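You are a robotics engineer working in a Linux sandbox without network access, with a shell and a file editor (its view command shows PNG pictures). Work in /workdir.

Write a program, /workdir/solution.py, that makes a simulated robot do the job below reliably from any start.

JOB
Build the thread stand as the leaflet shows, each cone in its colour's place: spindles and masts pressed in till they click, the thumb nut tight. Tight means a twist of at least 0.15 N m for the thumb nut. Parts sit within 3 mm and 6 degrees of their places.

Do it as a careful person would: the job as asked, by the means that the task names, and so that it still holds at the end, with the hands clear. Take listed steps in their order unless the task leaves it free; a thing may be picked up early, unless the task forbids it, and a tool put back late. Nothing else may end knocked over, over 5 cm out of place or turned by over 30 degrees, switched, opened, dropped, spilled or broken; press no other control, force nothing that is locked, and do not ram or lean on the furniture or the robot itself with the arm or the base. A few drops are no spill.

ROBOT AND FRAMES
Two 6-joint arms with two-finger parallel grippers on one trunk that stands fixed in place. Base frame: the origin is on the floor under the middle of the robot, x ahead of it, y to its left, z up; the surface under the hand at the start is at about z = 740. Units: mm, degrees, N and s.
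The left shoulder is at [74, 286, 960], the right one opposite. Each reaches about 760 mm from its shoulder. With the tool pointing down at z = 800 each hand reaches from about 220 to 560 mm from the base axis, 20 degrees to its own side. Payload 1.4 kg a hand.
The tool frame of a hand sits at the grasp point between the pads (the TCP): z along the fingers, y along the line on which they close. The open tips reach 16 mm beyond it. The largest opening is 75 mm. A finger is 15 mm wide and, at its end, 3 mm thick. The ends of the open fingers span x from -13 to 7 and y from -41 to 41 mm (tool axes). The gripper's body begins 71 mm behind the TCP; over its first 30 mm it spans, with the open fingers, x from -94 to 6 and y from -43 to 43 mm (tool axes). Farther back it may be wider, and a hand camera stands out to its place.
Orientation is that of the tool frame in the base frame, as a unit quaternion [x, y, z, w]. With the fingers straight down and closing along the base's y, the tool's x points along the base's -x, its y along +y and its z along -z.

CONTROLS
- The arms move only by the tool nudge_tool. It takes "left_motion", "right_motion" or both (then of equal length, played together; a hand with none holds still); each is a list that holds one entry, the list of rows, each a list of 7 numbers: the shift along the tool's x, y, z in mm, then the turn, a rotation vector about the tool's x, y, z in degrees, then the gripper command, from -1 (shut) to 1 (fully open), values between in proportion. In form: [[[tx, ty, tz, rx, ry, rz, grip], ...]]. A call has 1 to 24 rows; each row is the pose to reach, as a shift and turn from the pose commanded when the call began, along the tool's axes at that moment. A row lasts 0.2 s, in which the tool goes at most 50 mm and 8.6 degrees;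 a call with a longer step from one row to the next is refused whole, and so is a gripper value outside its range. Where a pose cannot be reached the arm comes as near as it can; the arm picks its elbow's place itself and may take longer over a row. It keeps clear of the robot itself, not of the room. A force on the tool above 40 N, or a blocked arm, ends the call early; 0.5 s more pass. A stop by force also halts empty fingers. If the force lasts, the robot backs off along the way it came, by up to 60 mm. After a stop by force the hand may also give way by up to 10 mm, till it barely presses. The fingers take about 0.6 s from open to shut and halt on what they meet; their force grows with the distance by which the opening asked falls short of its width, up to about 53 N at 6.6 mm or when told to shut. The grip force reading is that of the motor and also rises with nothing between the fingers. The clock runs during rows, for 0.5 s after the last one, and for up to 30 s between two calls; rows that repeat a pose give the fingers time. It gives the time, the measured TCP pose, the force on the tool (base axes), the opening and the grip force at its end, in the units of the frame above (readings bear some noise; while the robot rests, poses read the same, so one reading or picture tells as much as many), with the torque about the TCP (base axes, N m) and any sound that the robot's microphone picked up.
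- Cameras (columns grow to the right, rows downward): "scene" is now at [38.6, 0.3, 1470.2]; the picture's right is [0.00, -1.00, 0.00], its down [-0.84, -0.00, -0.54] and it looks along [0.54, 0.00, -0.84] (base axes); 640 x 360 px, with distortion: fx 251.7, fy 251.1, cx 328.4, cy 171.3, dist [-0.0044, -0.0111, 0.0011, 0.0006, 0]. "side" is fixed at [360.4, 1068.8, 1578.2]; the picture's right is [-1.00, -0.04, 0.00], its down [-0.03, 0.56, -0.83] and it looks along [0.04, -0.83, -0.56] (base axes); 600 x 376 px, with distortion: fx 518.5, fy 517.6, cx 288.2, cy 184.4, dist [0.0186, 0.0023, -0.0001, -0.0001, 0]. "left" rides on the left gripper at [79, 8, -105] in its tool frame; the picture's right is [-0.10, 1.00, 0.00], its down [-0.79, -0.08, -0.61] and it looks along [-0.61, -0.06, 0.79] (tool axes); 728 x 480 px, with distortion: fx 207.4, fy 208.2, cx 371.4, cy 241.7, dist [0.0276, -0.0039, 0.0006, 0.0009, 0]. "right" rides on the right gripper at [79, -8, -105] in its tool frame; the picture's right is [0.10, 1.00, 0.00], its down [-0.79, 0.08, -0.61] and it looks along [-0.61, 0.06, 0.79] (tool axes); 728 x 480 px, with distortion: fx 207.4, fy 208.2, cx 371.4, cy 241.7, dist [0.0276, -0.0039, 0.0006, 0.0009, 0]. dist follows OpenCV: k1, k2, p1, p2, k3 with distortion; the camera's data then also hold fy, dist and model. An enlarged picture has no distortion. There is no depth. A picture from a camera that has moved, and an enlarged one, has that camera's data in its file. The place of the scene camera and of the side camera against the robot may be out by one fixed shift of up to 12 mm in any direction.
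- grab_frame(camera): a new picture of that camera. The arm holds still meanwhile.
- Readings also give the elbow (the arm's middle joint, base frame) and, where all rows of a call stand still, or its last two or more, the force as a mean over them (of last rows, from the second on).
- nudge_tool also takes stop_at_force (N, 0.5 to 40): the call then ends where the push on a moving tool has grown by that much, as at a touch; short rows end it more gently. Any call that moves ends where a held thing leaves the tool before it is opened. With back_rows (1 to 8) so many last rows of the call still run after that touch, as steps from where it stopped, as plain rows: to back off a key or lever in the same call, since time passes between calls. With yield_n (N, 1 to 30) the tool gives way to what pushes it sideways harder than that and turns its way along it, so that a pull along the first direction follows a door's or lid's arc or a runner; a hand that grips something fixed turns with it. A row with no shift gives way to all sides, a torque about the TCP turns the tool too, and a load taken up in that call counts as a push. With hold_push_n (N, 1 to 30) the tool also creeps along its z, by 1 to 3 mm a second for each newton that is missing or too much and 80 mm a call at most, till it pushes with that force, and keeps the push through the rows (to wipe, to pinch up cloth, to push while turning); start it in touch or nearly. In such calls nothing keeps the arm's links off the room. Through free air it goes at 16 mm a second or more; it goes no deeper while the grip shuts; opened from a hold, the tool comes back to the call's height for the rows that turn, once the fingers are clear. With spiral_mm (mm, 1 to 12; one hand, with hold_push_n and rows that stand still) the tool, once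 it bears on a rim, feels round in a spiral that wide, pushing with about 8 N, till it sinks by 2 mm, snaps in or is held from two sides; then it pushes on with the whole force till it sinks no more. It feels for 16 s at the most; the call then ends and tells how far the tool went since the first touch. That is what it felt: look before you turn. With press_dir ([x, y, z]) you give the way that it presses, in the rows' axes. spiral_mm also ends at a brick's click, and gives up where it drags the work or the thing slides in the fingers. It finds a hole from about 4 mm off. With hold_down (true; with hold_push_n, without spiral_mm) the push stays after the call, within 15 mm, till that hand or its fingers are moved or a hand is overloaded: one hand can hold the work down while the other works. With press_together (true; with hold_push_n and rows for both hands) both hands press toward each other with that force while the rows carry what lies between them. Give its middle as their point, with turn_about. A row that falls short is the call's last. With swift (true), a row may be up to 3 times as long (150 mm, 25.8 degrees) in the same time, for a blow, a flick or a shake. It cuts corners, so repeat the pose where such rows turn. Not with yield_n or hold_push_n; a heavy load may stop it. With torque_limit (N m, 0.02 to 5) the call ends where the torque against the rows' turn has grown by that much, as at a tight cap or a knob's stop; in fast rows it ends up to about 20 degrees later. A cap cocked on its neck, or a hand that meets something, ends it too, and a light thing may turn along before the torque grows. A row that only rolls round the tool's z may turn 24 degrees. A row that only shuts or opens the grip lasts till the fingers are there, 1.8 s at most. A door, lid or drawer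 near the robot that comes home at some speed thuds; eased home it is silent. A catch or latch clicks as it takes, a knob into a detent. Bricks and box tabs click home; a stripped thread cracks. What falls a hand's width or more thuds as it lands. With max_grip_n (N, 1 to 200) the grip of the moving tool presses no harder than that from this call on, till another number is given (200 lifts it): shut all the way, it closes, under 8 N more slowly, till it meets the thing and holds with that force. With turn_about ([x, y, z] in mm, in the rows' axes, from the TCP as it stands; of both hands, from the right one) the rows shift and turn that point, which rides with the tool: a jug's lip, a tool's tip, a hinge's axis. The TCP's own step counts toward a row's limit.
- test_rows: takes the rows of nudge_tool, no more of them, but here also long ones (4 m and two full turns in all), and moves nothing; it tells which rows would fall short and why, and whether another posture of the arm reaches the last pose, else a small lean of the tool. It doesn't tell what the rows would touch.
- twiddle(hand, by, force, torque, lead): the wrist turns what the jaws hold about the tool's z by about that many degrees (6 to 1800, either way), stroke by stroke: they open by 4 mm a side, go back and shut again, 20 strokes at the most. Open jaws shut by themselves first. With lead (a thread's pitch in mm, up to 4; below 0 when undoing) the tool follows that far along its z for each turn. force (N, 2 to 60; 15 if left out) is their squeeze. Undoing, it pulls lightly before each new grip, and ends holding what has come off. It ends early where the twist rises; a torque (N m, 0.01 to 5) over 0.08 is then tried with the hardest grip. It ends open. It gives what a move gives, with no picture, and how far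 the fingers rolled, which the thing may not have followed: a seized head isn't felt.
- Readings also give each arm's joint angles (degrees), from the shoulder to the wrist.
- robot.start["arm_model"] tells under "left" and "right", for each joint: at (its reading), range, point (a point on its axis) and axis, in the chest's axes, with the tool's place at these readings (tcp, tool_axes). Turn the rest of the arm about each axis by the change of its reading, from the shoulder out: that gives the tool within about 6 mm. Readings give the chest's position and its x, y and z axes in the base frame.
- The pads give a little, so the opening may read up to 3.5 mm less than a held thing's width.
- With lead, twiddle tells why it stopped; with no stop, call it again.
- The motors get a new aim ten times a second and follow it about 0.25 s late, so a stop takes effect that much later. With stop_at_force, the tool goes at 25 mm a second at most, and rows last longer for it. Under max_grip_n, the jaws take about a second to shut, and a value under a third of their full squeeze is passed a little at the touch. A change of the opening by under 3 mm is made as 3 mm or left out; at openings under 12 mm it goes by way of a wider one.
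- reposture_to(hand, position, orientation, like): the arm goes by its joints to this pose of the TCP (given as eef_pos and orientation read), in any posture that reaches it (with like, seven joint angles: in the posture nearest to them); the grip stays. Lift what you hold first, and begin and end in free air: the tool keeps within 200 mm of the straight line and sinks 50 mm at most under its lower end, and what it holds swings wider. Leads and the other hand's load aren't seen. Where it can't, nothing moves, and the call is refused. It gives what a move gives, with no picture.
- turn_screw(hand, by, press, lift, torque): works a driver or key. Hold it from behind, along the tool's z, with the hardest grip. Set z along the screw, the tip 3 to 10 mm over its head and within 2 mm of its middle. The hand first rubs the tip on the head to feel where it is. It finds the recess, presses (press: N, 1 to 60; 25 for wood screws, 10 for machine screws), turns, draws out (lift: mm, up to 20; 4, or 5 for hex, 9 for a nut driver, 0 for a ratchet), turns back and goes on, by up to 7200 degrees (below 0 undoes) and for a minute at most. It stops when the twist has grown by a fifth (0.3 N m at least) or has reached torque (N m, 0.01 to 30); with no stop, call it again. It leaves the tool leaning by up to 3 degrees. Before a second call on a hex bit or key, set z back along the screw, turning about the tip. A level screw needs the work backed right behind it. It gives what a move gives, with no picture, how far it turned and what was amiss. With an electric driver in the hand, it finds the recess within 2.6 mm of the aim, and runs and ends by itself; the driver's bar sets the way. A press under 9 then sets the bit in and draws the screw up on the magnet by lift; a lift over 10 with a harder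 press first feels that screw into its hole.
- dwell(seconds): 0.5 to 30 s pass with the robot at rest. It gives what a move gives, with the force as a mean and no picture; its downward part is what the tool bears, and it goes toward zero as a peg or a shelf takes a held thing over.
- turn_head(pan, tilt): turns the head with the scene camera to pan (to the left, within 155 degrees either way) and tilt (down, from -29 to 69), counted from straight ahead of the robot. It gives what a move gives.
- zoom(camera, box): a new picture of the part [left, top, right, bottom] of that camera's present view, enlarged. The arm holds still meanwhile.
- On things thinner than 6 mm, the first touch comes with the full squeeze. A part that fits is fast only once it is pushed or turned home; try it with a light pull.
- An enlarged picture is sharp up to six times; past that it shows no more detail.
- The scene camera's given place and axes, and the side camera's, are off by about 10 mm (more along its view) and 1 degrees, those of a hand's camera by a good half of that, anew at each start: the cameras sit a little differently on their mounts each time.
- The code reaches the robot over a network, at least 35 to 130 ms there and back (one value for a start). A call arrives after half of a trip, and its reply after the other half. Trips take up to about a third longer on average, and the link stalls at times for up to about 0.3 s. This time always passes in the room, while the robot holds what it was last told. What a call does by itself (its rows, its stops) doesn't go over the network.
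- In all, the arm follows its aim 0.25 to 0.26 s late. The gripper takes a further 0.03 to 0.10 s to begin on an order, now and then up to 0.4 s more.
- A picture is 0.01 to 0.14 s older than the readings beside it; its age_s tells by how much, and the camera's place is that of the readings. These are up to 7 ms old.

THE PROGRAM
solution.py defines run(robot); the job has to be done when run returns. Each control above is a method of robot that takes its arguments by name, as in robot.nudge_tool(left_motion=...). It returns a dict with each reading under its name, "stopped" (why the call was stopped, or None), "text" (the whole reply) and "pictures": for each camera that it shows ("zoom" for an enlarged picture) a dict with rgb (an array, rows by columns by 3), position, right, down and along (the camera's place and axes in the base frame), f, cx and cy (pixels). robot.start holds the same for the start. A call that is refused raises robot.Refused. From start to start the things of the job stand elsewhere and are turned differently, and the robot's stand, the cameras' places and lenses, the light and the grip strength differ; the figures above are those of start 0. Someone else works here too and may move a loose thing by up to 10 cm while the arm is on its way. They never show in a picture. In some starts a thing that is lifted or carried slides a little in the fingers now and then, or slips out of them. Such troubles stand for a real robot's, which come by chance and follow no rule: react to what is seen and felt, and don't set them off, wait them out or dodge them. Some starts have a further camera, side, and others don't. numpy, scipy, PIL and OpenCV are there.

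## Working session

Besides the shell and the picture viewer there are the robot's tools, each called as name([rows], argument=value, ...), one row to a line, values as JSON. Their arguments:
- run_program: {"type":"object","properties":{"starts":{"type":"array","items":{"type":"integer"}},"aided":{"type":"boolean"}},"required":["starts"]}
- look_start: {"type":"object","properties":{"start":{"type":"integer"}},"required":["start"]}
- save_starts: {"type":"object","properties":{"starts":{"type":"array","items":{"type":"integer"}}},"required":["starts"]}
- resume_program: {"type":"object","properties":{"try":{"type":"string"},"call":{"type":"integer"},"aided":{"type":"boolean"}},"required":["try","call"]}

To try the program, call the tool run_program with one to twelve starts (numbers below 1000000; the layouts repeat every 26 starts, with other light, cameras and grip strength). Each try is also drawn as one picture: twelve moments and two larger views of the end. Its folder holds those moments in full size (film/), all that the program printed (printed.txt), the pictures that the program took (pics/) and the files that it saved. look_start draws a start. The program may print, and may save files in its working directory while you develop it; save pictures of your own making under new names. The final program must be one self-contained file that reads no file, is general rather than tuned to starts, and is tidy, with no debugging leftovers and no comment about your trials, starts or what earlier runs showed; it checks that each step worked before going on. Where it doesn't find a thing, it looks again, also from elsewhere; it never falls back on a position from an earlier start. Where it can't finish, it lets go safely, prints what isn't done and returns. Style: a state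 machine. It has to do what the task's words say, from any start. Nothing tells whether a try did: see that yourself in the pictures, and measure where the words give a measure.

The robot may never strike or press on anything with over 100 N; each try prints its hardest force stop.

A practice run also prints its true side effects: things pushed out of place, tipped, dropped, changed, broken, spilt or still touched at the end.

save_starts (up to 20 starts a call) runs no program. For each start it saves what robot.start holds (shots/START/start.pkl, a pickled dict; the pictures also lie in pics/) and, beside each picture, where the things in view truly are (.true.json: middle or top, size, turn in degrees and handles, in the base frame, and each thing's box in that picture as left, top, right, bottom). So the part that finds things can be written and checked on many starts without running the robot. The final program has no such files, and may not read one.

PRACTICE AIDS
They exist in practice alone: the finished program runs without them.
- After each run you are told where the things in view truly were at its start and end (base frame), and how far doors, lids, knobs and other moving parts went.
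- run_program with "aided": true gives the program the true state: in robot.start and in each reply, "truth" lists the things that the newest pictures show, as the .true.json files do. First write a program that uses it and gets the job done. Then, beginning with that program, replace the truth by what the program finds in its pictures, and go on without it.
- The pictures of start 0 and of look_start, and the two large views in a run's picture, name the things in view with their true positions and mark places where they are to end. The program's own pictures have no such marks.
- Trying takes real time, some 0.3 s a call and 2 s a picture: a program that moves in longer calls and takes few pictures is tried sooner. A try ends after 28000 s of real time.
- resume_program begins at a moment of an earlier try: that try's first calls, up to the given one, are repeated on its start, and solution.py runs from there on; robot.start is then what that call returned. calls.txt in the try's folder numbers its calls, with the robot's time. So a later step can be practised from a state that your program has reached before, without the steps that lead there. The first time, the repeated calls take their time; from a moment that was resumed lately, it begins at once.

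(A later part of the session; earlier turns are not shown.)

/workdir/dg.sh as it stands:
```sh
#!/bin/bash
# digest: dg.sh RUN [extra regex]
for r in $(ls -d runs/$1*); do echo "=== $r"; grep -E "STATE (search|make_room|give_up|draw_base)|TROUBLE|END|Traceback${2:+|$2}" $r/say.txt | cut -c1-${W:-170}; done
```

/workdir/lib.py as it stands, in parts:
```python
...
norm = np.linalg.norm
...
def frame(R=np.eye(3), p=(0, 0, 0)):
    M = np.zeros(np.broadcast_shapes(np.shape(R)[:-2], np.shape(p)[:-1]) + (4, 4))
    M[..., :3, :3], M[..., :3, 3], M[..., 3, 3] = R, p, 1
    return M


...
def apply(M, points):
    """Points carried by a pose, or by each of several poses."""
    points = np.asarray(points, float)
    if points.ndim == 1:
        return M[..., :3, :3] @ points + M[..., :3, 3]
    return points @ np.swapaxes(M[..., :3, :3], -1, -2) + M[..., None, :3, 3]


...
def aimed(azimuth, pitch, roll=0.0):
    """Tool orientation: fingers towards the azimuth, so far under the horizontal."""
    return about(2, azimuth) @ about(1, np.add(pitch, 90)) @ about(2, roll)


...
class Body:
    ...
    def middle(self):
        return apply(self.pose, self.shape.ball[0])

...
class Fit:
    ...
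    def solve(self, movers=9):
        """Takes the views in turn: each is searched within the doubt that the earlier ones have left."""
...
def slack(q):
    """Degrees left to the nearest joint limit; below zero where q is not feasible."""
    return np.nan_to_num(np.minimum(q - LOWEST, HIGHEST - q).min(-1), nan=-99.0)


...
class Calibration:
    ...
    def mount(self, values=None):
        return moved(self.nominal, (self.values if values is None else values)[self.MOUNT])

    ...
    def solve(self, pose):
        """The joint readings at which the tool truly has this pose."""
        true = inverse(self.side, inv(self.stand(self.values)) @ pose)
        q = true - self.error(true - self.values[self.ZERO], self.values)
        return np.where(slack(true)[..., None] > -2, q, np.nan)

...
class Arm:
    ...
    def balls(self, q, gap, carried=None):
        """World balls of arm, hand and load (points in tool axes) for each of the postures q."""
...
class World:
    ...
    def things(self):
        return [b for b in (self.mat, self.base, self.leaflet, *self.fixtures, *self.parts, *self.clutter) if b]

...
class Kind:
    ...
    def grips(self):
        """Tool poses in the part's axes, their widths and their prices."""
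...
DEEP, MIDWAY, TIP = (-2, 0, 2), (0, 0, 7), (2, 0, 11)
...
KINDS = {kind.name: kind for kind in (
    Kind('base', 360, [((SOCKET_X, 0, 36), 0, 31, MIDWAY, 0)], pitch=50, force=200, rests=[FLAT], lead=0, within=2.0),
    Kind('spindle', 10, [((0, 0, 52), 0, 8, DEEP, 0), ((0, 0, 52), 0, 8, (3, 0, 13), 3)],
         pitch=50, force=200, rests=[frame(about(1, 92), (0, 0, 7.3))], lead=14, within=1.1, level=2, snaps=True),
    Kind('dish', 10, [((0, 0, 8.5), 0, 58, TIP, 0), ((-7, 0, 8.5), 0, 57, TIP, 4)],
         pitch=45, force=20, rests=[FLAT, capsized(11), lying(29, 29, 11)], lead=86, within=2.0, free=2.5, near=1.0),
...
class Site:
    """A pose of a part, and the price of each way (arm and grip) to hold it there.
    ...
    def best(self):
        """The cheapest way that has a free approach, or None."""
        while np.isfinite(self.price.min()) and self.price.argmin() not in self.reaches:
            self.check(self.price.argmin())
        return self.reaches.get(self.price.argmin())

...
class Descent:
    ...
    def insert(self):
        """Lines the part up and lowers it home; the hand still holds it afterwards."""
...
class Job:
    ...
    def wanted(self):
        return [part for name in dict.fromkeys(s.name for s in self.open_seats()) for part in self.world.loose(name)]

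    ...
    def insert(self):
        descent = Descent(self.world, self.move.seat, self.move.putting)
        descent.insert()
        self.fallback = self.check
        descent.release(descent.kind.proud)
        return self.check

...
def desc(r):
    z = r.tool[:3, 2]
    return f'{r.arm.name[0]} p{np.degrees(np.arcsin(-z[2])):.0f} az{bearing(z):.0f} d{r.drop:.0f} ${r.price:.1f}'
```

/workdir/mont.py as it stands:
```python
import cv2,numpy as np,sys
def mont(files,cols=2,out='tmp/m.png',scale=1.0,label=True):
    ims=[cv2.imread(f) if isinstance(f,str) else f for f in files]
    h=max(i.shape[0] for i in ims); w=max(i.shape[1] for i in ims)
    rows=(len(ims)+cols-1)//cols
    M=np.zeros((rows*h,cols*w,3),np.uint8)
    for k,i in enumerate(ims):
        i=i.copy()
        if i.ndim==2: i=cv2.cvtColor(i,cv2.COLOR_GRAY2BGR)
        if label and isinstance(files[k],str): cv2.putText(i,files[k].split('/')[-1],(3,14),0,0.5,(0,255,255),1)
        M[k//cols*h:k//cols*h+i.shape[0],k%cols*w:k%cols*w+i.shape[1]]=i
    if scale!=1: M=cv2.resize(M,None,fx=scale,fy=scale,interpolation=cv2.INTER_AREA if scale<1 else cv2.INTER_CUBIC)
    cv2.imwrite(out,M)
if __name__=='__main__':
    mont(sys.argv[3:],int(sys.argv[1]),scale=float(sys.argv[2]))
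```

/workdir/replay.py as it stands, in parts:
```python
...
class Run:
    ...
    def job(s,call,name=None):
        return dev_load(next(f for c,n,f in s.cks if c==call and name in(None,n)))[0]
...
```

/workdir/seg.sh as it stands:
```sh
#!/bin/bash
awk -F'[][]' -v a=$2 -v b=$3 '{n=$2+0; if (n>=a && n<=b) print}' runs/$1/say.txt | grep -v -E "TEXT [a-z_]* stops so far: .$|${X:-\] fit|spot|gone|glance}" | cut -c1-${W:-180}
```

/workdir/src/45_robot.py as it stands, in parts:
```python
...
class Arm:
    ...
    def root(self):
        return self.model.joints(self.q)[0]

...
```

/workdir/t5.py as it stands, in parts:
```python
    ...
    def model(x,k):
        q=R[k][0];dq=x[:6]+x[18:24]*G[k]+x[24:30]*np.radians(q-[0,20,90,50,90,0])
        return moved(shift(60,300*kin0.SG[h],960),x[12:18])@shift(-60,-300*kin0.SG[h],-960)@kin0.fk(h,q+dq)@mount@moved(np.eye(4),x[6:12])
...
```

```bash
cd /workdir && cat > tmp/g1.py <<'E'
import sys;sys.path.insert(0,'/workdir')
from replay import *
r=Run('032_start120')
j=r.job(367,'choose');w=j.world
d=j.wanted()[0];print(d.name,d.at,d.axis,d.middle,w.mat.at,[ (a.name,a.root) for a in w.arms])
for b in w.things():
    if b is not d and norm((b.middle-d.middle)[:2])<200: print('   ',b.kind,b.middle.round())
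K=KINDS['cone'];old=list(K.holds)
def test(holds):
    K.holds=holds;K.__dict__.pop('grips',None)
    s=Site(w,d,d.pose);b=s.best();return len(K.grips[0]),np.isfinite(s.price).sum(),b and desc(b)
print(test(old))
for h in [((0,0,101.5),0,24,TIP,6),((0,0,101.5),0,24,(3,0,13),6),((0,0,90),0,40,TIP,6),((0,0,92),0,40,(3,0,13),6),((0,0,86),0,42,TIP,6)]:
    try: print(h,test([h]))
    except Exception as e: print(h,e)
# max reach by pitch
arm=w.arms[0]
for z in (750,760,770,790,830):
  row=[]
  for p in range(0,61,5):
    rr=np.arange(600,830,2.);T=frame(aimed(0*rr,p+0*rr),np.c_[arm.root[0]+rr,arm.root[1]+0*rr,z+0*rr])
    ok=slack(arm.model.solve(T))>0
    ok&=apply(T,arm.model.mount()[:3,3])[:,2]>752
    row.append(int(rr[ok].max()) if ok.any() else 0)
  print(z,row)
E
python3 tmp/g1.py; cat src/45_robot.py
```

```text
# ---------------------------------------------------------------- the robot

OPEN = 75.0


def finger_balls():
    """Centres and radii of balls that fill a finger whose inner face is y = 0."""
    balls = []
    for z, back, thick in ((14.4, -6, 2.4), (10, -9, 3), (5, -13.5, 4), (0, -18, 5), (-6, -23.5, 6), (-13, -30, 7),
                           (-21, -37, 10), (-30, -45, 14), (-41, -56, 19), (-56, -70, 24)):
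        r = thick / 2
        count = int(np.ceil((6.3 - back - thick) / max(thick, 5))) + 1
        balls += [(x, r, z, r) for x in np.linspace(back + r, 6.3 - r, count)]
    return np.array(balls)


def palm_balls():
    x, y, z = grid(np.linspace(-99, 1, 9), np.linspace(-38, 38, 7), (-72, -84, -96))
    shell = (z == -72) | (x == 1) | (np.abs(y) == 38)
    motor = [(-44, 0, z, 34) for z in (-120, -150, -180)]
    stick = [(x, 0, -112, 8) for x in (15, 30, 45, 60)]
    return np.vstack([np.c_[x, y, z, np.full(len(x), 6.0)][shell], motor, stick])


FINGER_BALLS, PALM_BALLS = finger_balls(), palm_balls()
# Balls on the arm: between which two joints, how far along, and the radius.
LIMB_BALLS = [(2, 3, t, 42) for t in np.linspace(0, 1, 6)] + [(5, 4, 0, 42), (5, 4, 0.65, 35), (5, 4, 1, 36), (3, 4, 0.5, 34)]


class Link:
    """Passes calls to the robot and its readings on to the arms."""

    def __init__(self, robot):
        self.robot = robot
        self.reading = robot.start
        self.heard = []
        self.arms = [Arm(self, 'left', 1), Arm(self, 'right', -1)]

    def call(self, control, **arguments):
        try:
            reply = getattr(self.robot, control)(**arguments)
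        except self.robot.Refused as refusal:
            raise Setback(f'{control} was refused: {refusal}') from None
        dev_call(self, control, arguments, reply)  #DEV
        self.heard += [line for line in reply['text'].splitlines() if line.startswith('heard')]
        if 'left_eef_pos' in reply:
            self.reading = reply
            for arm in self.arms:
                arm.update()
        return reply


class Camera:
    def __init__(self, link, name, eye, picture):
        self.link, self.name, self.eye = link, name, eye
        self.field = View(picture, eye)

    def whole(self):
        return View(self.link.call('grab_frame', camera=self.name)['pictures'][self.name], self.eye)

    def zoom(self, middle, half):
        middle = np.clip(middle, half, self.field.size - half)
        box = [float(v) for v in (*(middle - half), *(middle + half))]
        return self.link.call('zoom', camera=self.name, box=box)['pictures']['zoom']

    def window(self, points, border):
        """The corners of the picture's part that holds these points and so many millimetres round them."""
        uv, depth = self.field.project(points)
        border = border * self.field.f[0] / max(depth.min(), 50)
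        return np.clip([uv.min(0) - border, uv.max(0) + border], 0, self.field.size)

    def closeup(self, points, border=0.0):
        low, high = self.window(points, border)
        share = np.clip(((high - low) / self.field.size).max(), 1 / 6, 1)
        return self.whole() if share > 0.84 else View(self.zoom((low + high) / 2, self.field.size / 2 * share), self.eye)

    def mosaic(self, points, focal=1300.0):
        """One sharp picture of all these points, put together from enlarged ones."""
        low, high = self.window(points, 0)
        power = focal / self.field.f[0]
        half = self.field.size / power / 2
        counts = np.ceil((high - low) / (2 * half - 4)).astype(int)
        centre = (self.field.c - low - 2) * power
        size = tuple(int(v) for v in (high - low - 4) * power)
        total = np.zeros((size[1], size[0], 4), np.float32)
        for middle in np.transpose(grid(*[np.linspace(a, b, n) for a, b, n in zip(low + half, high - half, counts)])):
            tile = View(self.zoom(middle, half), self.eye)
            fade = np.outer(*[np.minimum(np.arange(n) + 1, n - np.arange(n)).clip(0, 40) for n in tile.size[::-1]])
            scale = focal / tile.f[0]
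            place = np.c_[np.eye(2) * scale, centre + PIXEL_ORIGIN - scale * tile.c]
            total += cv2.warpAffine(np.float32(np.dstack([tile.rgb * fade[..., None], fade])), place, size)
        rgb = np.uint8(total[..., :3] / np.maximum(total[..., 3:], 1e-3) + 0.5)
        return View(dict(rgb=rgb, f=focal, cx=centre[0], cy=centre[1]), self.eye)


class Arm:
    """One arm: its readings, its true pose as far as known, and its motions."""

    def __init__(self, link, name, side):
        self.link, self.name, self.side = link, name, side
        self.q = self.joints()
        picture = link.reading['pictures'][name]
        self.model = Calibration(side, inv(self.read_pose()) @ camera_pose(picture), self.q)
        self.order = self.q.copy()
        self.adrift = True
        self.droop = np.zeros(6)
        self.rubbing = np.zeros(6)
        self.grip = 1.0
        self.load = self.hold = None
        self.way_out = None
        self.eye = Body('lens', np.eye(4))
        self.tool = Body('palm', np.eye(4), self.eye)
        self.fingers = [Body(kind, np.eye(4), self.tool) for kind in ('finger', 'thumb')]
        self.camera = Camera(link, name, self.eye, picture)
        self.update()

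    def read(self, what):
        return np.array(self.link.reading[f'{self.name}_{what}'], float)

    def read_pose(self):
        return frame(Rotation.from_quat(self.read('orientation')).as_matrix(), self.read('eef_pos'))

    def joints(self):
        """The joint angles, made finer by the other readings."""
        q = self.read('joint angles')[[0, 1, 3, 4, 5, 6]]
        tool, points, _ = skeleton(self.side, q)
        elbow = jacobian(self.side, q, points[2])[:3] * (1, 1, 0, 0, 0, 0)
        J = np.vstack([np.eye(6), jacobian(self.side, q, tool[:3, 3]), elbow])
        misfit = np.r_[np.zeros(6), change(tool, self.read_pose()), self.read('elbow') - points[2]]
        noise = np.repeat([0.03, 0.1, 0.05, 0.1], [6, 3, 3, 3])
        return q + np.linalg.lstsq(J / noise[:, None], misfit / noise, rcond=None)[0]

    def update(self):
        self.q = self.joints()
        self.gap = float(self.read('finger_gap'))
        self.eye.pose = self.model.camera(self.q)
        self.tool.local = inv(self.model.mount())
        for finger, side in zip(self.fingers, (1, -1)):
            finger.local = shift(y=side * self.gap / 2)

    @property
    def root(self):
        return self.model.joints(self.q)[0]

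    @property
    def bodies(self):
        return [self.eye, self.tool, *self.fingers]

    def limbs(self):
        """The arm's links as bodies."""
        points = self.model.joints(self.q)
        cube = np.array(list(itertools.product((-38, 38), repeat=3)))
        return [Body('limb', np.eye(4), shape=Shape().solid(np.vstack([a + cube, b + cube])))
                for a, b in zip(points[[1, 2, 3, 4]], points[[2, 3, 5, 5]])]

    def hand_balls(self, gap):
        """Balls (centre and radius, tool axes) that fill the hand at this opening."""
        finger = FINGER_BALLS + (0, gap / 2, 0, 0)
        lens = np.r_[apply(self.model.mount(), (0, 0, -8)), 19]
        return np.vstack([finger, finger * (1, -1, 1, 1), PALM_BALLS, lens])

    def balls(self, q, gap, carried=None):
        """World balls of arm, hand and load (points in tool axes) for each of the postures q."""
        hand = self.hand_balls(gap)
        if carried is not None:
            hand = np.vstack([hand, np.c_[carried, np.zeros(len(carried))]])
        joints = self.model.joints(q)
        limbs = [joints[:, a] + (joints[:, b] - joints[:, a]) * t for a, b, t, _ in LIMB_BALLS]
        centres = np.concatenate([apply(self.model.tool(q), hand[:, :3]), np.stack(limbs, 1)], 1)
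        return centres, np.r_[hand[:, 3], [radius for *_, radius in LIMB_BALLS]]

    def play(self, orders, **options):
        """Sends joint orders, one for each row; steps too long for a row are divided."""
        orders = np.vstack([self.order, orders])
        tools = forward(self.side, orders)
        steps = change(tools[:-1], tools[1:])
        parts = np.maximum(norm(steps[:, :3], axis=1) / 42, norm(steps[:, 3:], axis=1) / 7.8).astype(int) + 1
        orders = np.vstack([np.linspace(a, b, n + 1)[1:] for a, b, n in zip(orders, orders[1:], parts)])
        for first in range(0, len(orders), 24):
            rows = orders[first:first + 24]
            steps = inv(forward(self.side, self.order)) @ forward(self.side, rows)
            steps = np.c_[steps[:, :3, 3], rotvec(steps[:, :3, :3]), np.full(len(rows), self.grip)]
            reply = self.link.call('nudge_tool', **{f'{self.name}_motion': [steps.tolist()]}, **options)
            self.order = rows[-1].copy()
            if reply['stopped'] or 'out of reach' in reply['text']:
                self.order = self.q + self.droop
                self.adrift = True
                raise Setback(f'the {self.name} arm was stopped: {reply["stopped"] or "out of reach"}')

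    def anchor(self):
        """In free air, makes sure that the robot's commanded pose is the one that the rows count from."""
        self.order = np.clip(self.q, LOWEST, HIGHEST)
        pose = forward(self.side, self.order)
        self.link.call('reposture_to', hand=self.name, position=pose[:3, 3].tolist(),
                       orientation=Rotation.from_matrix(pose[:3, :3]).as_quat().tolist(),
                       like=np.insert(self.order, 2, 0).tolist())
        self.droop = np.zeros(6)
        self.adrift = False

    def paced(self, waypoints, pace):
        """Postures along the waypoints, a row apart at this pace (mm a row), with a gentle start and end."""
        if np.isnan(waypoints).any():
            raise Setback(f'the {self.name} arm cannot reach')
        dense = [waypoints[:1]]
        for a, b in zip(waypoints, waypoints[1:]):
            dense.append(np.linspace(a, b, int(np.abs(b - a).max()) + 2)[1:])
        dense = np.vstack(dense)
        tools = forward(self.side, dense)
        step = change(tools[:-1], tools[1:])
        effort = np.max([norm(step[:, :3], axis=1), 5.2 * norm(step[:, 3:], axis=1),
                         4.5 * np.abs(np.diff(dense, axis=0)).max(1)], axis=0)
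        way = np.r_[0, np.cumsum(effort + 1e-9)] / pace
        count = int(way[-1]) + 3
        stride = np.minimum(1, np.minimum(np.arange(1, count + 1), np.arange(count, 0, -1)) / 2)
        marks = np.cumsum(stride) / stride.sum() * way[-1]
        return np.stack([np.interp(marks, way, column) for column in dense.T], 1)

    def drive(self, path, strain=0.0):
        """Goes through these postures, a row each, making up for the joints' droop and friction."""
        if slack(path).min() < -3:
            raise Setback(f'the {self.name} arm cannot reach')
        lags = []
        for step in np.diff(np.vstack([self.q, path]), axis=0):
            self.rubbing = np.clip(self.rubbing + step / 0.15, -1, 1)
            lags.append(FRICTION_LAG * self.rubbing)
        orders = path + self.droop + np.array(lags) + strain
        self.play(np.vstack([orders, orders[-1:]]))

    def follow(self, waypoints, pace=38.0, free=True, corners=False):
        """Goes along the waypoints, slowly if they are corners; in free air, what it falls short by is learnt as droop."""
        start, path = self.q, np.vstack([self.q, waypoints])
        legs = [path[k:k + 2] for k in range(len(waypoints))] if corners else [path]
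        self.drive(np.vstack([self.paced(leg, pace) for leg in legs]))
        if free:
            trust = np.clip(0.4 + np.abs(waypoints[-1] - start).max() / 40, 0, 0.8)
            J = self.model.jacobian(self.q, self.tool.at) * np.repeat([1, 3], 3)[:, None]
            short = np.linalg.solve(J.T @ J + 0.4 * np.eye(6), J.T @ J @ (waypoints[-1] - self.q))
            self.droop = self.droop + trust * short
            self.droop /= max(1.0, np.abs(self.droop).max() / 1.5)

    def line(self, pose, start=None):
        """Postures that take the tool straight to this pose."""
        start = self.tool.pose if start is None else start
        d = change(start, pose)
        return self.model.solve(between(start, pose, int(max(norm(d[:3]) / 8, norm(d[3:]) / 3)) + 1))

    def glide(self, pose, pace=12.0, free=True):
        self.follow(self.line(pose), pace, free)

    def miss(self, pose, point):
        """How far a point that rides with the tool is from where this tool pose would put it."""
        return apply(pose @ inv(self.tool.pose), point) - point

    def settle(self, pose, point=None, within=1.0, tries=4):
        """Corrects the tool's pose till the point, as it rides with the tool, is near enough to its place."""
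        local = np.zeros(3) if point is None else apply(inv(self.tool.pose), point)
        for _ in range(tries):
            if norm(self.miss(pose, apply(self.tool.pose, local)) * (1, 1, 0.6)) < within:
                return True
            self.glide(pose)
        return norm(self.miss(pose, apply(self.tool.pose, local)) * (1, 1, 0.6)) < within

    def set_gap(self, width):
        """The fingers go to this opening with the next motion."""
        self.grip = float(np.clip(2 * width / OPEN - 1, -1, 1))

    def open(self, width=OPEN):
        self.set_gap(width)
        self.play(np.array([self.order] * 2))

    def shut(self, force):
        self.grip = -1.0
        self.play(np.array([self.order] * 3), max_grip_n=force)

    def strain(self, q, force, point, torque=(0, 0, 0)):
        """How far the orders must lie beyond posture q for the joints' springs to put this load on the work."""
        J = self.model.jacobian(q, point)
        return (np.asarray(force, float) @ J[:3] * 0.18 / np.pi + np.asarray(torque, float) @ J[3:]) / STIFFNESS

    def lean(self, q, force, point, torque=(0, 0, 0)):
        """From posture q, loads the work with a force (N, at the point) and a torque (N m)."""
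        orders = self.paced(np.array([self.order, q + self.droop + self.strain(q, force, point, torque)]), 10.0)
        self.play(np.vstack([orders, orders[-1:]]))

    def relax(self):
        """Takes the load off whatever the hand touches."""
        self.lean(self.q, np.zeros(3), self.tool.at)

    def withdraw(self):
        """Leaves the narrow place that the hand is in."""
        if self.way_out is not None:
            pose, self.way_out = self.way_out, None
            path = self.line(pose)
            if (slack(path) > -3).any():
                self.follow(path[slack(path) > -3], 8.0 if self.load else 16.0, free=not self.load)Traceback (most recent call last):
  File "/workdir/tmp/g1.py", line 4, in <module>
    j=r.job(367,'choose');w=j.world
  File "/workdir/replay.py", line 19, in job
    return dev_load(next(f for c,n,f in s.cks if c==call and name in(None,n)))[0]
                    ~~~~^^^^^^^^^^^^^^^^^^^^^^^^^^^^^^^^^^^^^^^^^^^^^^^^^^^^^
StopIteration
```

```bash
cd /workdir && ls runs | grep 032; ls runs/032_start120/ck | sort -n | tr '\n' ' '; ./dg.sh 032_start120 | tail -40
```

```text
032_start112
032_start113
032_start114
032_start115
032_start117
032_start118
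032_start119
032_start120
032_start121
032_start123
032_start125
032_start80
47_choose.pkl 54_carry.pkl 55_insert.pkl 74_check.pkl 75_choose.pkl 84_carry.pkl 85_insert.pkl 100_check.pkl 101_choose.pkl 102_survey.pkl 119_choose.pkl 125_carry.pkl 126_insert.pkl 145_check.pkl 146_choose.pkl 153_carry.pkl 154_insert.pkl 166_check.pkl 167_choose.pkl 175_carry.pkl 176_insert.pkl 188_check.pkl 189_choose.pkl 198_carry.pkl 199_insert.pkl 211_check.pkl 212_choose.pkl 219_carry.pkl 220_insert.pkl 240_check.pkl 241_choose.pkl 250_carry.pkl 251_insert.pkl 268_check.pkl 269_choose.pkl 278_carry.pkl 279_insert.pkl 298_check.pkl 299_choose.pkl 307_carry.pkl 308_insert.pkl 319_check.pkl 320_choose.pkl 325_recover.pkl 326_survey.pkl 343_choose.pkl 352_carry.pkl 353_insert.pkl 365_check.pkl 366_choose.pkl 367_recover.pkl 368_survey.pkl 385_choose.pkl 385_recover.pkl 386_survey.pkl 402_choose.pkl 449_recover.pkl 450_survey.pkl 467_choose.pkl 514_recover.pkl 515_survey.pkl 532_choose.pkl === runs/032_start120
[47] STATE draw_base tries 0 t 52.9
[325] TROUBLE Lost('the navy cone is not where it was last seen')
[367] STATE make_room tries 1 t 645.4
[367] TROUBLE Lost('the navy cone cannot be gripped where it seems to lie')
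[385] STATE make_room tries 3 t 652.4
[385] TROUBLE Lost('the navy cone cannot be gripped where it seems to lie')
[402] STATE search tries 4 t 657.0
[449] TROUBLE Setback('no navy cone was found')
[467] STATE search tries 9 t 728.3
[514] TROUBLE Setback('no navy cone was found')
[532] STATE search tries 14 t 800.6
[579] TROUBLE Setback('no navy cone was found')
[579] STATE give_up tries 19 t 865.1
[582] END pics 287 real 1145 cpu 112
```

```bash
cd /workdir && sed -i 's/r.job(367,/r.job(366,/' tmp/g1.py && python3 tmp/g1.py; cat src/57_survey.py
```

```text
navy cone [883.64 199.37 768.44] [-0.91  0.41 -0.08] [835.92 220.87 764.29] [ 475.22 -102.95  749.  ] [('left', array([ 36.69, 298.67, 958.1 ])), ('right', array([  43.59, -299.12,  959.04]))]
(212, np.int64(0), None)
((0, 0, 101.5), 0, 24, (2, 0, 11), 6) (1, np.int64(0), None)
((0, 0, 101.5), 0, 24, (3, 0, 13), 6) (16, np.int64(0), None)
((0, 0, 90), 0, 40, (2, 0, 11), 6) (38, np.int64(0), None)
((0, 0, 92), 0, 40, (3, 0, 13), 6) (38, np.int64(0), None)
((0, 0, 86), 0, 42, (2, 0, 11), 6) (39, np.int64(0), None)
750 [0, 0, 0, 0, 0, 0, 0, 0, 690, 672, 654, 636, 616]
760 [0, 0, 0, 0, 0, 0, 0, 706, 690, 672, 654, 636, 616]
770 [0, 0, 0, 0, 0, 0, 720, 706, 690, 672, 654, 634, 614]
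790 [0, 0, 0, 0, 0, 732, 720, 706, 690, 672, 652, 634, 612]
830 [0, 766, 762, 754, 744, 734, 720, 704, 686, 668, 648, 628, 606]
# ---------------------------------------------------------------- searching pictures for things

# A colour is a line in (red less green, blue less green, lightness), counted from the mat's tone, and its width.
COLOURS = {
    'green': ((-0.25, -0.3, -0.4), (-0.58, -0.46, -0.4), (0.12, 0.12, 0.8)),
    'navy': ((0.08, 0.17, -0.3), (0.0, 0.48, -0.3), (0.08, 0.08, 0.8)),
    'pink': ((0.3, 0.18, 0.2), (0.9, 0.46, -0.1), (0.11, 0.09, 0.8)),
    'yellow': ((0.1, -0.42, 0.2), (0.28, -0.95, -0.2), (0.1, 0.1, 0.8)),
    'brass': ((0.22, -0.55, -0.8), (0.34, -0.95, -0.3), (0.11, 0.13, 0.8)),
    'glare': ((0.07, -0.1, 0.5), (0.12, -0.6, 0.3), (0.06, 0.06, 0.12)),
    'red': ((0.75, -0.1, -0.4), (1.15, -0.2, -0.4), (0.14, 0.12, 0.8)),
    'wood': ((0.15, -0.22, 0.3), (0.25, -0.33, -0.3), (0.05, 0.06, 0.4)),
    'white': ((0.12, -0.11, -0.35), (0.1, -0.08, 0.5), (0.04, 0.05, 0.2)),
    'paper': ((0.12, -0.1, -0.6), (0.09, -0.08, 0.6), (0.07, 0.07, 0.3)),
    'grey': ((0.09, -0.05, -0.7), (0.11, -0.08, 0.3), (0.035, 0.045, 0.3)),
    'slate': ((0.09, -0.02, -0.9), (0.1, -0.02, -0.1), (0.035, 0.04, 0.3)),
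    'black': ((0.08, -0.04, -1.2), (0.12, -0.09, -0.6), (0.05, 0.06, 0.2)),
}
PAINT = {'base': ['black'], 'leaflet': ['paper'], 'spindle block': ['wood'], 'mast block': ['wood'],
         'spindle': ['grey'], 'dish': ['green'], 'holder': ['white'], 'navy cone': ['navy'], 'pink cone': ['pink'],
         'yellow cone': ['yellow'], 'black mast': ['black'], 'silver mast': ['grey'], 'guide': ['red'],
         'collar': ['slate'], 'nut': ['brass', 'glare']}
BLOCKS = {'spindle': ('spindle block', 3.8), 'black mast': ('mast block', 3.0), 'silver mast': ('mast block', 3.0)}
CELL = 2.0
PLAN = np.dstack(np.meshgrid(np.arange(270, 1300, CELL), np.arange(-760, 860, CELL), [MAT_TOP], indexing='ij'))
WORKPLACE = (np.abs(PLAN[..., 0] - 605) < 315) & (np.abs(PLAN[..., 1]) < 740)
EYE_DOUBT = spread(14, 1.5)
PEG_HEIGHT, CLUTTER_HEIGHT = 8.0, 25.0


def blurred(image, mm):
    return cv2.GaussianBlur(np.float32(image), (0, 0), mm / CELL)


def likeness(tint, colour):
    """From 0 to 1: how near each tint is to the colour."""
    a, b, width = np.float32(COLOURS[colour])
    way, off = (b - a) / width, (tint - a) / width
    off -= np.clip(off @ way / (way @ way), 0, 1)[..., None] * way
    return np.exp(-((off ** 2).sum(-1) / 3) ** 2)


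def find_mat(view):
    """Finds the pale blue mat, and by its outline the true pose of the camera."""
    blue = view.tone[..., 2] - view.tone[..., 0]
    mask = cv2.morphologyEx(np.uint8(blue > np.percentile(blue, 93) - 0.2), cv2.MORPH_OPEN, np.ones((9, 9)))
    plan = view.sample(np.float32(mask), view.project(PLAN[::4, ::4])[0]) * view.covers(PLAN[::4, ::4])
    offsets = np.dstack(np.meshgrid(*[np.arange(-60, 61) * 4 * CELL] * 2, indexing='ij'))
    found = []
    for turn in range(-30, 31, 2):
        beyond = (np.abs(offsets @ about(2, turn)[:2, :2]) - MAT_HALF).max(2)
        match = cv2.filter2D(plan, -1, np.float32(2 * (beyond < 0) - (beyond < 30)), borderType=cv2.BORDER_CONSTANT)
        found.append((match.max(), shift(*PLAN[::4, ::4].reshape(-1, 3)[match.argmax()]) @ spin(turn)))
    mat = Body('mat', max(found, key=by_score)[1])
    sketch = copy.copy(view)
    sketch.tone = cv2.GaussianBlur(np.float32(np.dstack([mask] * 3)), (0, 0), 0.8)
    fit = Fit([(sketch, mat)], {view.eye: EYE_DOUBT, mat: spread((15, 15, 0), (0, 0, 1.5))})
    fit.search().refine((12, 8, 5, 3, 2)).pairs = [(view, mat)]
    if fit.refine((2, 1.5, 1)).support()[0] < 0.55:
        raise Setback('the mat was not found')
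    return mat


class Scan:
    """A view laid out on the table's plan, where things are sought by colour and proven by their edges."""

    def __init__(self, world, view):
        self.world, self.view = world, view
        self.tone = view.sample(view.tone, view.project(PLAN)[0])
        self.seen = view.covers(PLAN)
        self.on_mat = world.off_mat(PLAN)[0]
        bare = self.open_ground() & (self.on_mat < -8)
        if bare.sum() < 300:
            raise Setback('too little of the mat is in view')
        mixing = np.float32([[1, 0, 1 / 3], [-1, -1, 1 / 3], [0, 1, 1 / 3]])
        self.tint = (self.tone - np.median(self.tone[bare], axis=0)) @ mixing
        self.sharp = (norm(np.dstack(np.gradient(self.tone, axis=(0, 1))), axis=2) > 0.13) & (np.abs(self.on_mat) > 4)

    def backdrop(self, points):
        """The spots of the plan before which these points appear."""
        eye = self.view.eye.at
        return eye + (points - eye) * (eye[2] - MAT_TOP) / np.maximum(eye[2] - points[..., 2:], 20)

    def cast(self, points):
        """The cells (column, row) of these points' spots."""
        return ((self.backdrop(points) - PLAN[0, 0]) / CELL)[..., 1::-1]

    def draw(self, canvas, shape, pose, corner=(0, 0)):
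        for corners in shape.corners:
            cells = np.clip(self.cast(apply(pose, corners)) - corner, -3000, 3000)
            cv2.fillConvexPoly(canvas, cv2.convexHull(np.int32(cells * 16)), 1, shift=4)
        return canvas

    def open_ground(self, but=()):
        """The cells that are in view and that nothing known hides."""
        known = np.zeros(self.seen.shape, np.uint8)
        for body in self.world.scenery(self.view.eye):
            if body.kind != 'mat' and body not in but and self.view.faces(body):
                self.draw(known, body.shape, body.pose)
        return self.seen & (cv2.dilate(known, np.ones((3, 3))) == 0)

    def evidence(self, name, but=()):
        """For each cell: 1 if it has this thing's colour, -1 if not, 0 if it cannot be seen."""
        return (2 * np.max([likeness(self.tint, colour) for colour in PAINT[name]], axis=0) - 1) * self.open_ground(but)

    def spots(self, evidence, size, count):
        """The middles of sharply outlined patches of about this size that have the colour, the clearest first."""
        colour = np.maximum(evidence, 0) * (np.abs(self.on_mat) > 2.5)
        score = (blurred(colour, size / 2) - 0.8 * blurred(colour, min(size * 1.5, 120))) * WORKPLACE
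        score *= np.minimum(blurred(self.sharp * (evidence != 0), size / 2) * size / 3, 1)
        peaks = (score == cv2.dilate(score, np.ones((int(size / CELL) * 2 + 1,) * 2))) & (score > 0.04)
        return PLAN[peaks][np.argsort(-score[peaks])][:count]

    def placed(self, shape, R, spot):
        """The pose, turned by R and resting on the ground, in which the shape's middle appears before the spot."""
        ray = spot - self.view.eye.at
        height = (MAT_TOP + TABLE_TOP) / 2 + R[2] @ shape.ball[0] - (shape.tips @ R[2]).min()
        for _ in range(2):
            middle = spot + ray * (height - spot[2]) / ray[2]
            pose = self.world.grounded(shape, frame(R, middle - R @ shape.ball[0]))
            height = apply(pose, shape.ball[0])[2]
        return moved(pose, (spot + ray * (height - spot[2]) / ray[2] - middle) * (1, 1, 0))

    def match(self, evidence, shape, pose, play):
        """How well the shape's silhouette fits the evidence at best within so many millimetres, and the shift to there."""
        cells = self.cast(apply(pose, shape.tips))
        low, high, play = np.int32(cells.min(0)) - 4, np.int32(cells.max(0)) + 6, int(play / CELL)
        if (high - low).max() > 600:
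            return -1.0, np.zeros(3)
        inner = self.draw(np.zeros((high - low)[::-1], np.uint8), shape, pose, low)
        band = cv2.dilate(inner, np.ones((7, 7))) - inner
        kernel = np.float32(inner / max(inner.sum(), 1) - 0.5 * band / max(band.sum(), 1))
        around = cv2.warpAffine(evidence, np.c_[np.eye(2), play - low], tuple(int(n) for n in high - low + 2 * play))
        _, best, _, cell = cv2.minMaxLoc(cv2.matchTemplate(around, kernel, cv2.TM_CCORR))
        return best / 1.5, np.array([cell[1] - play, cell[0] - play, 0]) * CELL

    def guesses(self, evidence, shape, turns, spot):
        """Poses near the spot, one for each of the orientations, with their fit to the evidence."""
        found = []
        for R in turns:
            fit, way = self.match(evidence, shape, self.placed(shape, R, spot), 0.7 * shape.ball[1])
            found.append((fit, self.placed(shape, R, spot + way)))
        return found

    def turns(self, part, spot):
        """The orientations in which the part may rest at the spot; at the mat's edge it may lean."""
        kind, radius = KINDS[part.kind], part.shape.ball[1]
        turns = [about(2, yaw) @ rest[:3, :3] for rest in kind.rests
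                 for yaw in ([0] if kind.round and abs(rest[2, 2]) > 0.9 else range(0, 360, 12 if radius > 20 else 20))]
        beyond, outward = self.world.off_mat(spot)
        if abs(beyond) < radius + 15:
            lean = np.cross(EZ, outward) * np.degrees(np.arctan2(6.5, radius))
            turns += [rotation(lean * k) @ R for R in turns if abs(R[2, 2]) > 0.9 for k in (1, 1.8)]
        return turns

    def prove(self, body, evidence, guesses, doubt, tries):
        """Gives the body the guessed pose that explains the most edges, made exact by them; tells how sure that is."""
        guesses = sorted(guesses, key=lambda guess: -guess[0] - 0.08 * (guess[1][2, 2] > 0.5))
        found = [(0.0, 0.0, body.pose)]
        for fit, body.pose in guesses[:tries]:
            if fit > max(0.2, guesses[0][0] - 0.15) and self.world.gauge([self.view], body, doubt(body), 0.35):
                edges = Trace(self.view, body, self.world.scenery(self.view.eye), 2.0).support(1.2)
                fit = self.match(evidence, body.shape, body.pose, CELL)[0]
                if fit > 0.2 and len(edges) > 40:
                    worth = (edges - 0.35).sum() * (fit + 0.5) * (0.8 if body.axis[2] < -0.5 else 1)
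                    found.append((worth, edges.mean() + 0.4 * fit, body.pose))
        _, score, body.pose = max(found, key=by_score)
        return score

    def doubt(self, part):
        """How far a resting part may be from a guess."""
        if abs(self.world.off_mat(part.middle)[0]) > part.shape.ball[1] + 5:
            return spread((2.5, 2.5, 0.3), (0.7, 0.7, 5))
        ray = np.r_[unit(part.middle - self.view.eye.at), 0, 0, 0]
        return spread((2.5, 2.5, 1), (4, 4, 5)) + np.outer(ray, ray) * 4

    def parts(self, name, count, but=()):
        """Up to so many loose parts of this name that are not known yet, the surest first."""
        evidence, found = self.evidence(name, but), []
        size = np.sort(np.ptp(Part(name, FLAT).shape.tips, axis=0))[1] * 0.6 + 2
        phantoms = [p for p in self.world.phantoms if p.name == name and self.view.eye is self.world.head.eye]
        for spot in self.spots(evidence, min(size, 30), count + 7):
            if sum(score > 0.95 for score, _ in found) >= count:
                break
            part = Part(name, FLAT)
            guesses = self.guesses(evidence, part.shape, self.turns(part, spot), spot)
            score = self.prove(part, evidence, guesses, self.doubt, 26 if size < 25 else 6)
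            score -= 0.3 * sum(norm(p.middle - part.middle) < 15 for p in phantoms)
            say('spot', name, spot, round(max(g[0] for g in guesses), 2), round(score, 2), part.at, angle(part.axis, EZ).round())  #DEV
            part.score = score  #DEV
            twins = [entry for entry in found if norm(part.middle - entry[1].middle) < size]
            if score > max([0.65] + [twin[0] for twin in twins]):
                found = [entry for entry in found if entry not in twins] + [(score, part)]
        return [part for _, part in sorted(found, key=by_score, reverse=True)[:count]]

    def upright(self, kind, size, count, yaws):
        """Things of this kind that stand level, with their scores, the best first."""
        evidence, found = self.evidence(kind), []
        evidence[self.on_mat < 4 if kind == 'leaflet' else self.on_mat > 12] = -1
        for spot in self.spots(evidence, size, count):
            body = Body(kind, FLAT)
            for _ in range(4 if kind == 'leaflet' else 1):
                guesses = self.guesses(evidence, body.shape, about(2, yaws), spot)
                spot = self.backdrop(apply(max(guesses, key=by_score)[1], body.shape.ball[0]))
            score = self.prove(body, evidence, guesses, lambda _: spread((3, 3, 0), (0, 0, 4)), 6)
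            say('spot', kind, spot, round(max(g[0] for g in guesses), 2), round(score, 2), body.at, bearing(body.pose[:3, 0]).round())  #DEV
            if score:
                found.append((score, body))
        return sorted(found, key=by_score, reverse=True)

    def find_stock(self):
        """Adds the missing spindles and masts that stand in blocks, and these blocks."""
        world, found = self.world, []
        for kind in dict.fromkeys(stand for name, (stand, _) in BLOCKS.items() if world.missing(name)):
            blocks = [block for _, block in self.upright(kind, 16, 9, np.arange(-45, 45, 15))]
            for block in blocks + [b for b in world.fixtures if b.kind == kind]:
                for name in [name for name, (stand, _) in BLOCKS.items() if stand == kind]:
                    stand = Body(kind, block.pose)
                    part = Part(name, shift(z=BLOCKS[name][1]), KINDS[name].lead, stand)
                    fit = Fit([(self.view, stand), (self.view, part)], {stand: spread((2, 2, 0), (0, 0, 3))},
                              lambda _: [stand, part]).search().refine()
                    part.attach(None)
                    found.append((min(fit.support(part)[0], fit.support(stand)[0] + 0.1), stand, part))
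        for score, stand, part in sorted(found, key=by_score, reverse=True):
            if score > 0.5 and world.missing(part.name) and all(norm(p.at - part.at) > 25 for p in world.parts):
                say('stocked', part.name, round(score, 2), stand.at, bearing(stand.pose[:3, 0]).round())  #DEV
                world.fixtures = [b for b in world.fixtures if norm(b.at - stand.at) > 25] + [stand]
                world.parts.append(part)

    def find_parts(self, names):
        """Adds those of these parts that are missing and in view."""
        world = self.world
        for name in names:
            if world.missing(name):
                world.parts += self.parts(name, world.missing(name))
            if world.missing(name) and PAINT[name] != PAINT['base']:
                world.parts += self.parts(name, world.missing(name), but=[world.base])
        for collar in world.loose('collar'):
            self.seat_on_peg(collar)

    def seat_on_peg(self, collar):
        """The collar is kept on a peg, which it hides from above."""
        pegs = [b for b in self.world.fixtures if b.kind == 'peg']
        ray = collar.at - self.view.eye.at
        raised = moved(collar.pose, ray * (MAT_TOP + PEG_HEIGHT - collar.at[2]) / ray[2])
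        if collar.axis[2] > 0.9 and (not pegs or norm(raised[:2, 3] - pegs[0].at[:2]) < 4):
            collar.pose = raised
            if not pegs:
                self.world.fixtures.append(Body('peg', shift(*raised[:2, 3], MAT_TOP)))

    def find_base(self):
        world = self.world
        base = world.base or Body('base', FLAT)
        before = base.pose
        if not world.base or not world.gauge([self.view], base, BASE_PUSHED, 0.6):
            base.pose = shift(z=-1000)
            found = [body.pose for score, body in self.upright('base', 70, 3, np.arange(0, 360, 10)) if score > 0.7]
            base.pose = found[0] if found else before
            if not found:
                raise Setback('the base was not found')
        if norm(change(before, base.pose)) < 2:
            base.pose = before
        else:
            world.base, world.base_play = base, BASE_PUSHED

    def shows(self, part, least):
        """Whether the part is about where it is thought to be, or cannot be seen from here."""
        probe = len(Trace(self.view, part, self.world.scenery(self.view.eye)).uv)
        before = part.local
        support = self.world.gauge([self.view], part, spread((1.5, 1.5, 1.5), 1.5), least)
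        if part.seat or norm(change(before, part.local)[:3]) < 3:
            part.local = before
        return probe < 20 or support > 0

    def review(self):
        """Forgets the parts that are no longer where they were."""
        world = self.world
        uppermost = {tuple(p.seat.local[:2, 3]): p for p in sorted(world.fitted(), key=lambda p: p.seat.step)}
        gone = [p for p in world.loose() if not self.shows(p, 0.5)]
        gone += [p for p in uppermost.values() if not KINDS[p.kind].snaps and not self.shows(p, 0.35)]
        say('gone', [p.name for p in gone])  #DEV
        world.parts = [p for p in world.parts if p not in gone]

    def clutter(self):
        """Low solids round whatever else shows edges on the workplace."""
        on_table = apply(inv(self.world.mat.pose), PLAN)[..., 0] > -MAT_HALF[0]
        ground = cv2.erode(np.uint8(self.open_ground() & WORKPLACE & on_table), np.ones((5, 5)))
        mask = cv2.morphologyEx(ground * self.sharp, cv2.MORPH_CLOSE, np.ones((7, 7)))
        mask = cv2.morphologyEx(mask, cv2.MORPH_OPEN, np.ones((7, 7)))
        found = []
        for outline in cv2.findContours(mask, cv2.RETR_EXTERNAL, cv2.CHAIN_APPROX_SIMPLE)[0]:
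            if cv2.contourArea(outline) * CELL ** 2 > 500:
                cells = cv2.approxPolyDP(cv2.convexHull(outline), 1.0, True)[:, 0]
                ring = PLAN[cells[:, 1], cells[:, 0], :2]
                solid = Shape().solid(np.vstack([level(ring, z) for z in (TABLE_TOP, TABLE_TOP + CLUTTER_HEIGHT)]))
                found.append(Body('clutter', FLAT, shape=solid))
        return found
```

```bash
cd /workdir && cat > tmp/g2.py <<'E'
import sys;sys.path.insert(0,'/workdir')
from replay import *
r=Run('032_start120')
j=r.job(366,'choose');w=j.world;arm=w.arms[0]
for z in (750,760,770):
 for roll in (0,30,45,60,75,90,105,115):
  best=(0,)
  for p in np.arange(0,46,2.5):
   for az in (-10,-5,0,5,10):
    rr=np.arange(680,800,2.);R=aimed(az+0*rr,p+0*rr,roll+0*rr);T=frame(R,np.c_[arm.root[0]+rr,arm.root[1]+0*rr,z+0*rr]-R@np.array([0,0,14.]))
    q=arm.model.solve(T);ok=slack(q)>0
    if ok.any():
        k=np.flatnonzero(ok)[-1];c,rad=arm.balls(q[k:k+1],10)
        if (c[0,:,2]-rad).min()>742: best=max(best,(int(rr[k]),p,az))
  print(z,roll,best)
E
python3 tmp/g2.py; ./dg.sh 032_start119 | tail -20
```

```text
750 0 (700, np.float64(40.0), 5)
750 30 (722, np.float64(35.0), -10)
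750 45 (726, np.float64(35.0), -5)
750 60 (732, np.float64(35.0), -10)
750 75 (756, np.float64(25.0), -10)
750 90 (760, np.float64(25.0), -10)
750 105 (748, np.float64(35.0), -10)
750 115 (730, np.float64(42.5), 0)
760 0 (716, np.float64(35.0), 5)
760 30 (736, np.float64(30.0), -5)
760 45 (750, np.float64(25.0), -5)
760 60 (764, np.float64(17.5), -10)
760 75 (766, np.float64(17.5), -10)
760 90 (766, np.float64(20.0), -10)
760 105 (758, np.float64(30.0), -10)
760 115 (746, np.float64(37.5), -5)
770 0 (724, np.float64(32.5), 5)
770 30 (742, np.float64(27.5), -5)
770 45 (756, np.float64(22.5), -5)
770 60 (768, np.float64(15.0), -10)
770 75 (770, np.float64(15.0), -10)
770 90 (770, np.float64(17.5), -10)
770 105 (766, np.float64(25.0), -10)
770 115 (756, np.float64(32.5), -5)
=== runs/032_start119
[43] STATE draw_base tries 0 t 57.8
[266] TROUBLE Lost('the holder is not where it was last seen')
[285] STATE search tries 2 t 541.2
[294] STATE make_room tries 3 t 576.0
[294] TROUBLE Lost('the holder cannot be gripped where it seems to lie')
[312] STATE search tries 4 t 585.8
[317] STATE make_room tries 5 t 610.3
[317] TROUBLE Lost('the holder cannot be gripped where it seems to lie')
[335] STATE search tries 6 t 620.5
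[851] END pics 232 real 2717 cpu 190
```

```bash
cd /workdir && ./seg.sh runs/032_start119 258 345 | cut -c1-220 | grep -v "^\[[0-9]*\] fit" | head -120
```

```text
awk: fatal: cannot open file `runs/runs/032_start119/say.txt' for reading: No such file or directory
```

```bash
cd /workdir && ./seg.sh 032_start119 258 345 | cut -c1-200 | grep -v "^\[[0-9]*\] fit" | head -120
```

```text
[258] push 0.9 3.0 0.0 [-0.55  0.34  1.78  0.07  0.38  2.98] [-0.3 -0.8  1.7]
[259] push 0.9 1.3 0.0 [-1.02 -0.55  0.16  0.1   0.33  2.92] [1.  0.3 1.4]
[262] STATE check tries 1 t 525.2
[263] measured holder [0.86, 0.87] 0
[263] SEATED holder True [ 0.19 -0.21 -0.45] 0.6 yaw 3.5 525.2 T[549.0, 35.0, 795.0] y138.0 t0
[263] STATE choose tries 0 t 525.2
[264] STATE take tries 1 t 525.2
[264] MOVE holder [685.66 102.43 746.91] 22 l p40 az-31 d0 $2.1 -> seat l p22 az-33 d6 $2.4
[266] measured holder [0.17, 0.2] 0
[266] TROUBLE Lost('the holder is not where it was last seen')
[266] STATE recover tries 2 t 532.0
[267] STATE survey tries 2 t 534.3
[285] SURVEY base [535.39 -69.75 749.01] missing ['holder'] clutter 7
[285] STATE choose tries 2 t 541.2
[285] STATE search tries 2 t 541.2
[294] STATE choose tries 2 t 576.0
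[294] STATE make_room tries 3 t 576.0
[294] TROUBLE Lost('the holder cannot be gripped where it seems to lie')
[294] STATE recover tries 4 t 576.0
[295] STATE survey tries 4 t 581.5
[312] SURVEY base [534.74 -69.59 749.01] missing ['holder'] clutter 7
[312] STATE choose tries 4 t 585.8
[312] STATE search tries 4 t 585.8
[317] STATE choose tries 4 t 610.3
[317] STATE make_room tries 5 t 610.3
[317] TROUBLE Lost('the holder cannot be gripped where it seems to lie')
[317] STATE recover tries 6 t 610.3
[318] STATE survey tries 6 t 615.5
[335] SURVEY base [534.68 -69.62 749.01] missing ['holder'] clutter 7
[335] STATE choose tries 6 t 620.5
[335] STATE search tries 6 t 620.5
[340] STATE choose tries 6 t 640.1
[340] STATE take tries 7 t 640.1
[340] MOVE holder [674.08  99.22 760.67] 95 l p42 az2 d0 $6.1 -> [410.53 196.17 764.85] l p42 az55 d0 $5.1
[342] measured holder [0.75, 0.76] 0
[342] grip holder l p42 az2 d0 $6.1 shift [ 7.49  0.72 -4.89  0.19 -0.91 -0.05]
[345] gap 28.4 miss [ 0.1   1.06  0.65  0.    0.13 -0.12]
```

```bash
cd /workdir && ./seg.sh 032_start119 258 345 >/dev/null; awk '/^\[(28[5-9]|29[0-9]|31[0-9]|340)\] spot/' runs/032_start119/say.txt | cut -c1-200 | head -60; ls runs/032_start119/ | tr '\n' ' '; grep -i holder runs/032_start119/*.txt | grep -v say.txt | head
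```

```text
[285] spot holder [696. 102. 749.] 0.42 0.54 [668.85  99.32 765.99] 93.0
[285] spot holder [844. 588. 749.] 0.49 0.61 [836.1  571.84 757.06] 95.0
[285] spot holder [830. 712. 749.] 0.1 0.0 [0. 0. 0.] 0.0
[285] spot holder [918. 632. 749.] 0.42 0.0 [0. 0. 0.] 0.0
[285] spot holder [696. 102. 749.] 0.42 0.54 [668.85  99.32 765.99] 93.0
[285] spot holder [844. 588. 749.] 0.49 0.61 [836.1  571.84 757.06] 95.0
[285] spot holder [830. 712. 749.] 0.1 0.0 [0. 0. 0.] 0.0
[285] spot holder [918. 632. 749.] 0.42 0.0 [0. 0. 0.] 0.0
[290] spot holder [ 918. -460.  749.] 0.27 0.0 [0. 0. 0.] 0.0
[290] spot holder [688.  98. 749.] 0.15 0.0 [0. 0. 0.] 0.0
[290] spot holder [604.  22. 749.] 0.36 0.0 [0. 0. 0.] 0.0
[290] spot holder [ 918. -460.  749.] 0.27 0.0 [0. 0. 0.] 0.0
[290] spot holder [616. -40. 749.] 0.19 0.0 [0. 0. 0.] 0.0
[290] spot holder [688.  98. 749.] 0.15 0.0 [0. 0. 0.] 0.0
[290] spot holder [ 620. -134.  749.] 0.08 0.0 [0. 0. 0.] 0.0
[294] spot holder [698. 106. 749.] 0.48 0.86 [679.54 101.11 755.44] 93.0
[294] spot holder [918. 340. 749.] 0.39 0.0 [0. 0. 0.] 0.0
[312] spot holder [696. 102. 749.] 0.43 0.29 [671.78  99.6  766.2 ] 94.0
[312] spot holder [844. 588. 749.] 0.49 0.6 [836.19 571.82 757.06] 95.0
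[312] spot holder [828. 712. 749.] 0.1 0.0 [0. 0. 0.] 0.0
[312] spot holder [918. 630. 749.] 0.42 0.0 [0. 0. 0.] 0.0
[312] spot holder [912. 656. 749.] 0.42 0.0 [0. 0. 0.] 0.0
[312] spot holder [696. 102. 749.] 0.43 0.29 [671.78  99.6  766.2 ] 94.0
[312] spot holder [844. 588. 749.] 0.49 0.6 [836.19 571.82 757.06] 95.0
[312] spot holder [828. 712. 749.] 0.1 0.0 [0. 0. 0.] 0.0
[312] spot holder [918. 630. 749.] 0.42 0.0 [0. 0. 0.] 0.0
[312] spot holder [912. 656. 749.] 0.42 0.0 [0. 0. 0.] 0.0
[317] spot holder [692.  98. 749.] 0.34 1.03 [678.37 102.12 756.28] 95.0
[340] spot holder [694. 104. 749.] 0.35 0.93 [674.08  99.22 760.67] 95.0
calls.txt ck film film.png log.pkl ov pics printed.txt say.txt sights solution.py survey0024.jpg survey0285.jpg survey0312.jpg survey0335.jpg survey0851.jpg 
```

```bash
cd /workdir && python3 - <<'E'
import cv2
from replay import *
r=Run('032_start119')
print({k:v.split('/')[-1] for k,v in r.pics.items() if 262<k<345})
im=cv2.imread(r.dir+'/survey0285.jpg');print(im.shape)
a=cv2.imread(r.pics[266])[::-1,::-1]
b=cv2.imread(r.pics[342])[::-1,::-1]
c=im[100:580,400:1128]
cv2.imwrite('tmp/m.png',np.vstack([np.hstack([a,b]),np.hstack([c,cv2.imread(r.dir+'/survey0335.jpg')[100:580,400:1128]])]))
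E
```

```text
{263: '302_zoom.png', 264: '303_zoom.png', 266: '306_zoom.png', 270: '310_zoom.png', 271: '311_zoom.png', 272: '312_zoom.png', 273: '313_zoom.png', 274: '314_zoom.png', 275: '315_zoom.png', 276: '316_zoom.png', 277: '317_zoom.png', 278: '318_zoom.png', 279: '319_zoom.png', 280: '320_zoom.png', 281: '321_zoom.png', 282: '322_zoom.png', 283: '323_zoom.png', 284: '324_zoom.png', 285: '325_zoom.png', 287: '328_zoom.png', 288: '329_zoom.png', 289: '330_zoom.png', 290: '331_zoom.png', 293: '334_zoom.png', 294: '335_zoom.png', 297: '338_zoom.png', 298: '339_zoom.png', 299: '340_zoom.png', 300: '341_zoom.png', 301: '342_zoom.png', 302: '343_zoom.png', 303: '344_zoom.png', 304: '345_zoom.png', 305: '346_zoom.png', 306: '347_zoom.png', 307: '348_zoom.png', 308: '349_zoom.png', 309: '350_zoom.png', 310: '351_zoom.png', 311: '352_zoom.png', 312: '353_zoom.png', 314: '356_zoom.png', 315: '357_zoom.png', 316: '358_zoom.png', 317: '359_zoom.png', 320: '362_zoom.png', 321: '363_zoom.png', 322: '364_zoom.png', 323: '365_zoom.png', 324: '366_zoom.png', 325: '367_zoom.png', 326: '368_zoom.png', 327: '369_zoom.png', 328: '370_zoom.png', 329: '371_zoom.png', 330: '372_zoom.png', 331: '373_zoom.png', 332: '374_zoom.png', 333: '375_zoom.png', 334: '376_zoom.png', 335: '377_zoom.png', 337: '379_zoom.png', 338: '380_zoom.png', 339: '381_zoom.png', 340: '382_zoom.png', 342: '385_zoom.png'}
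(1165, 2452, 3)
```

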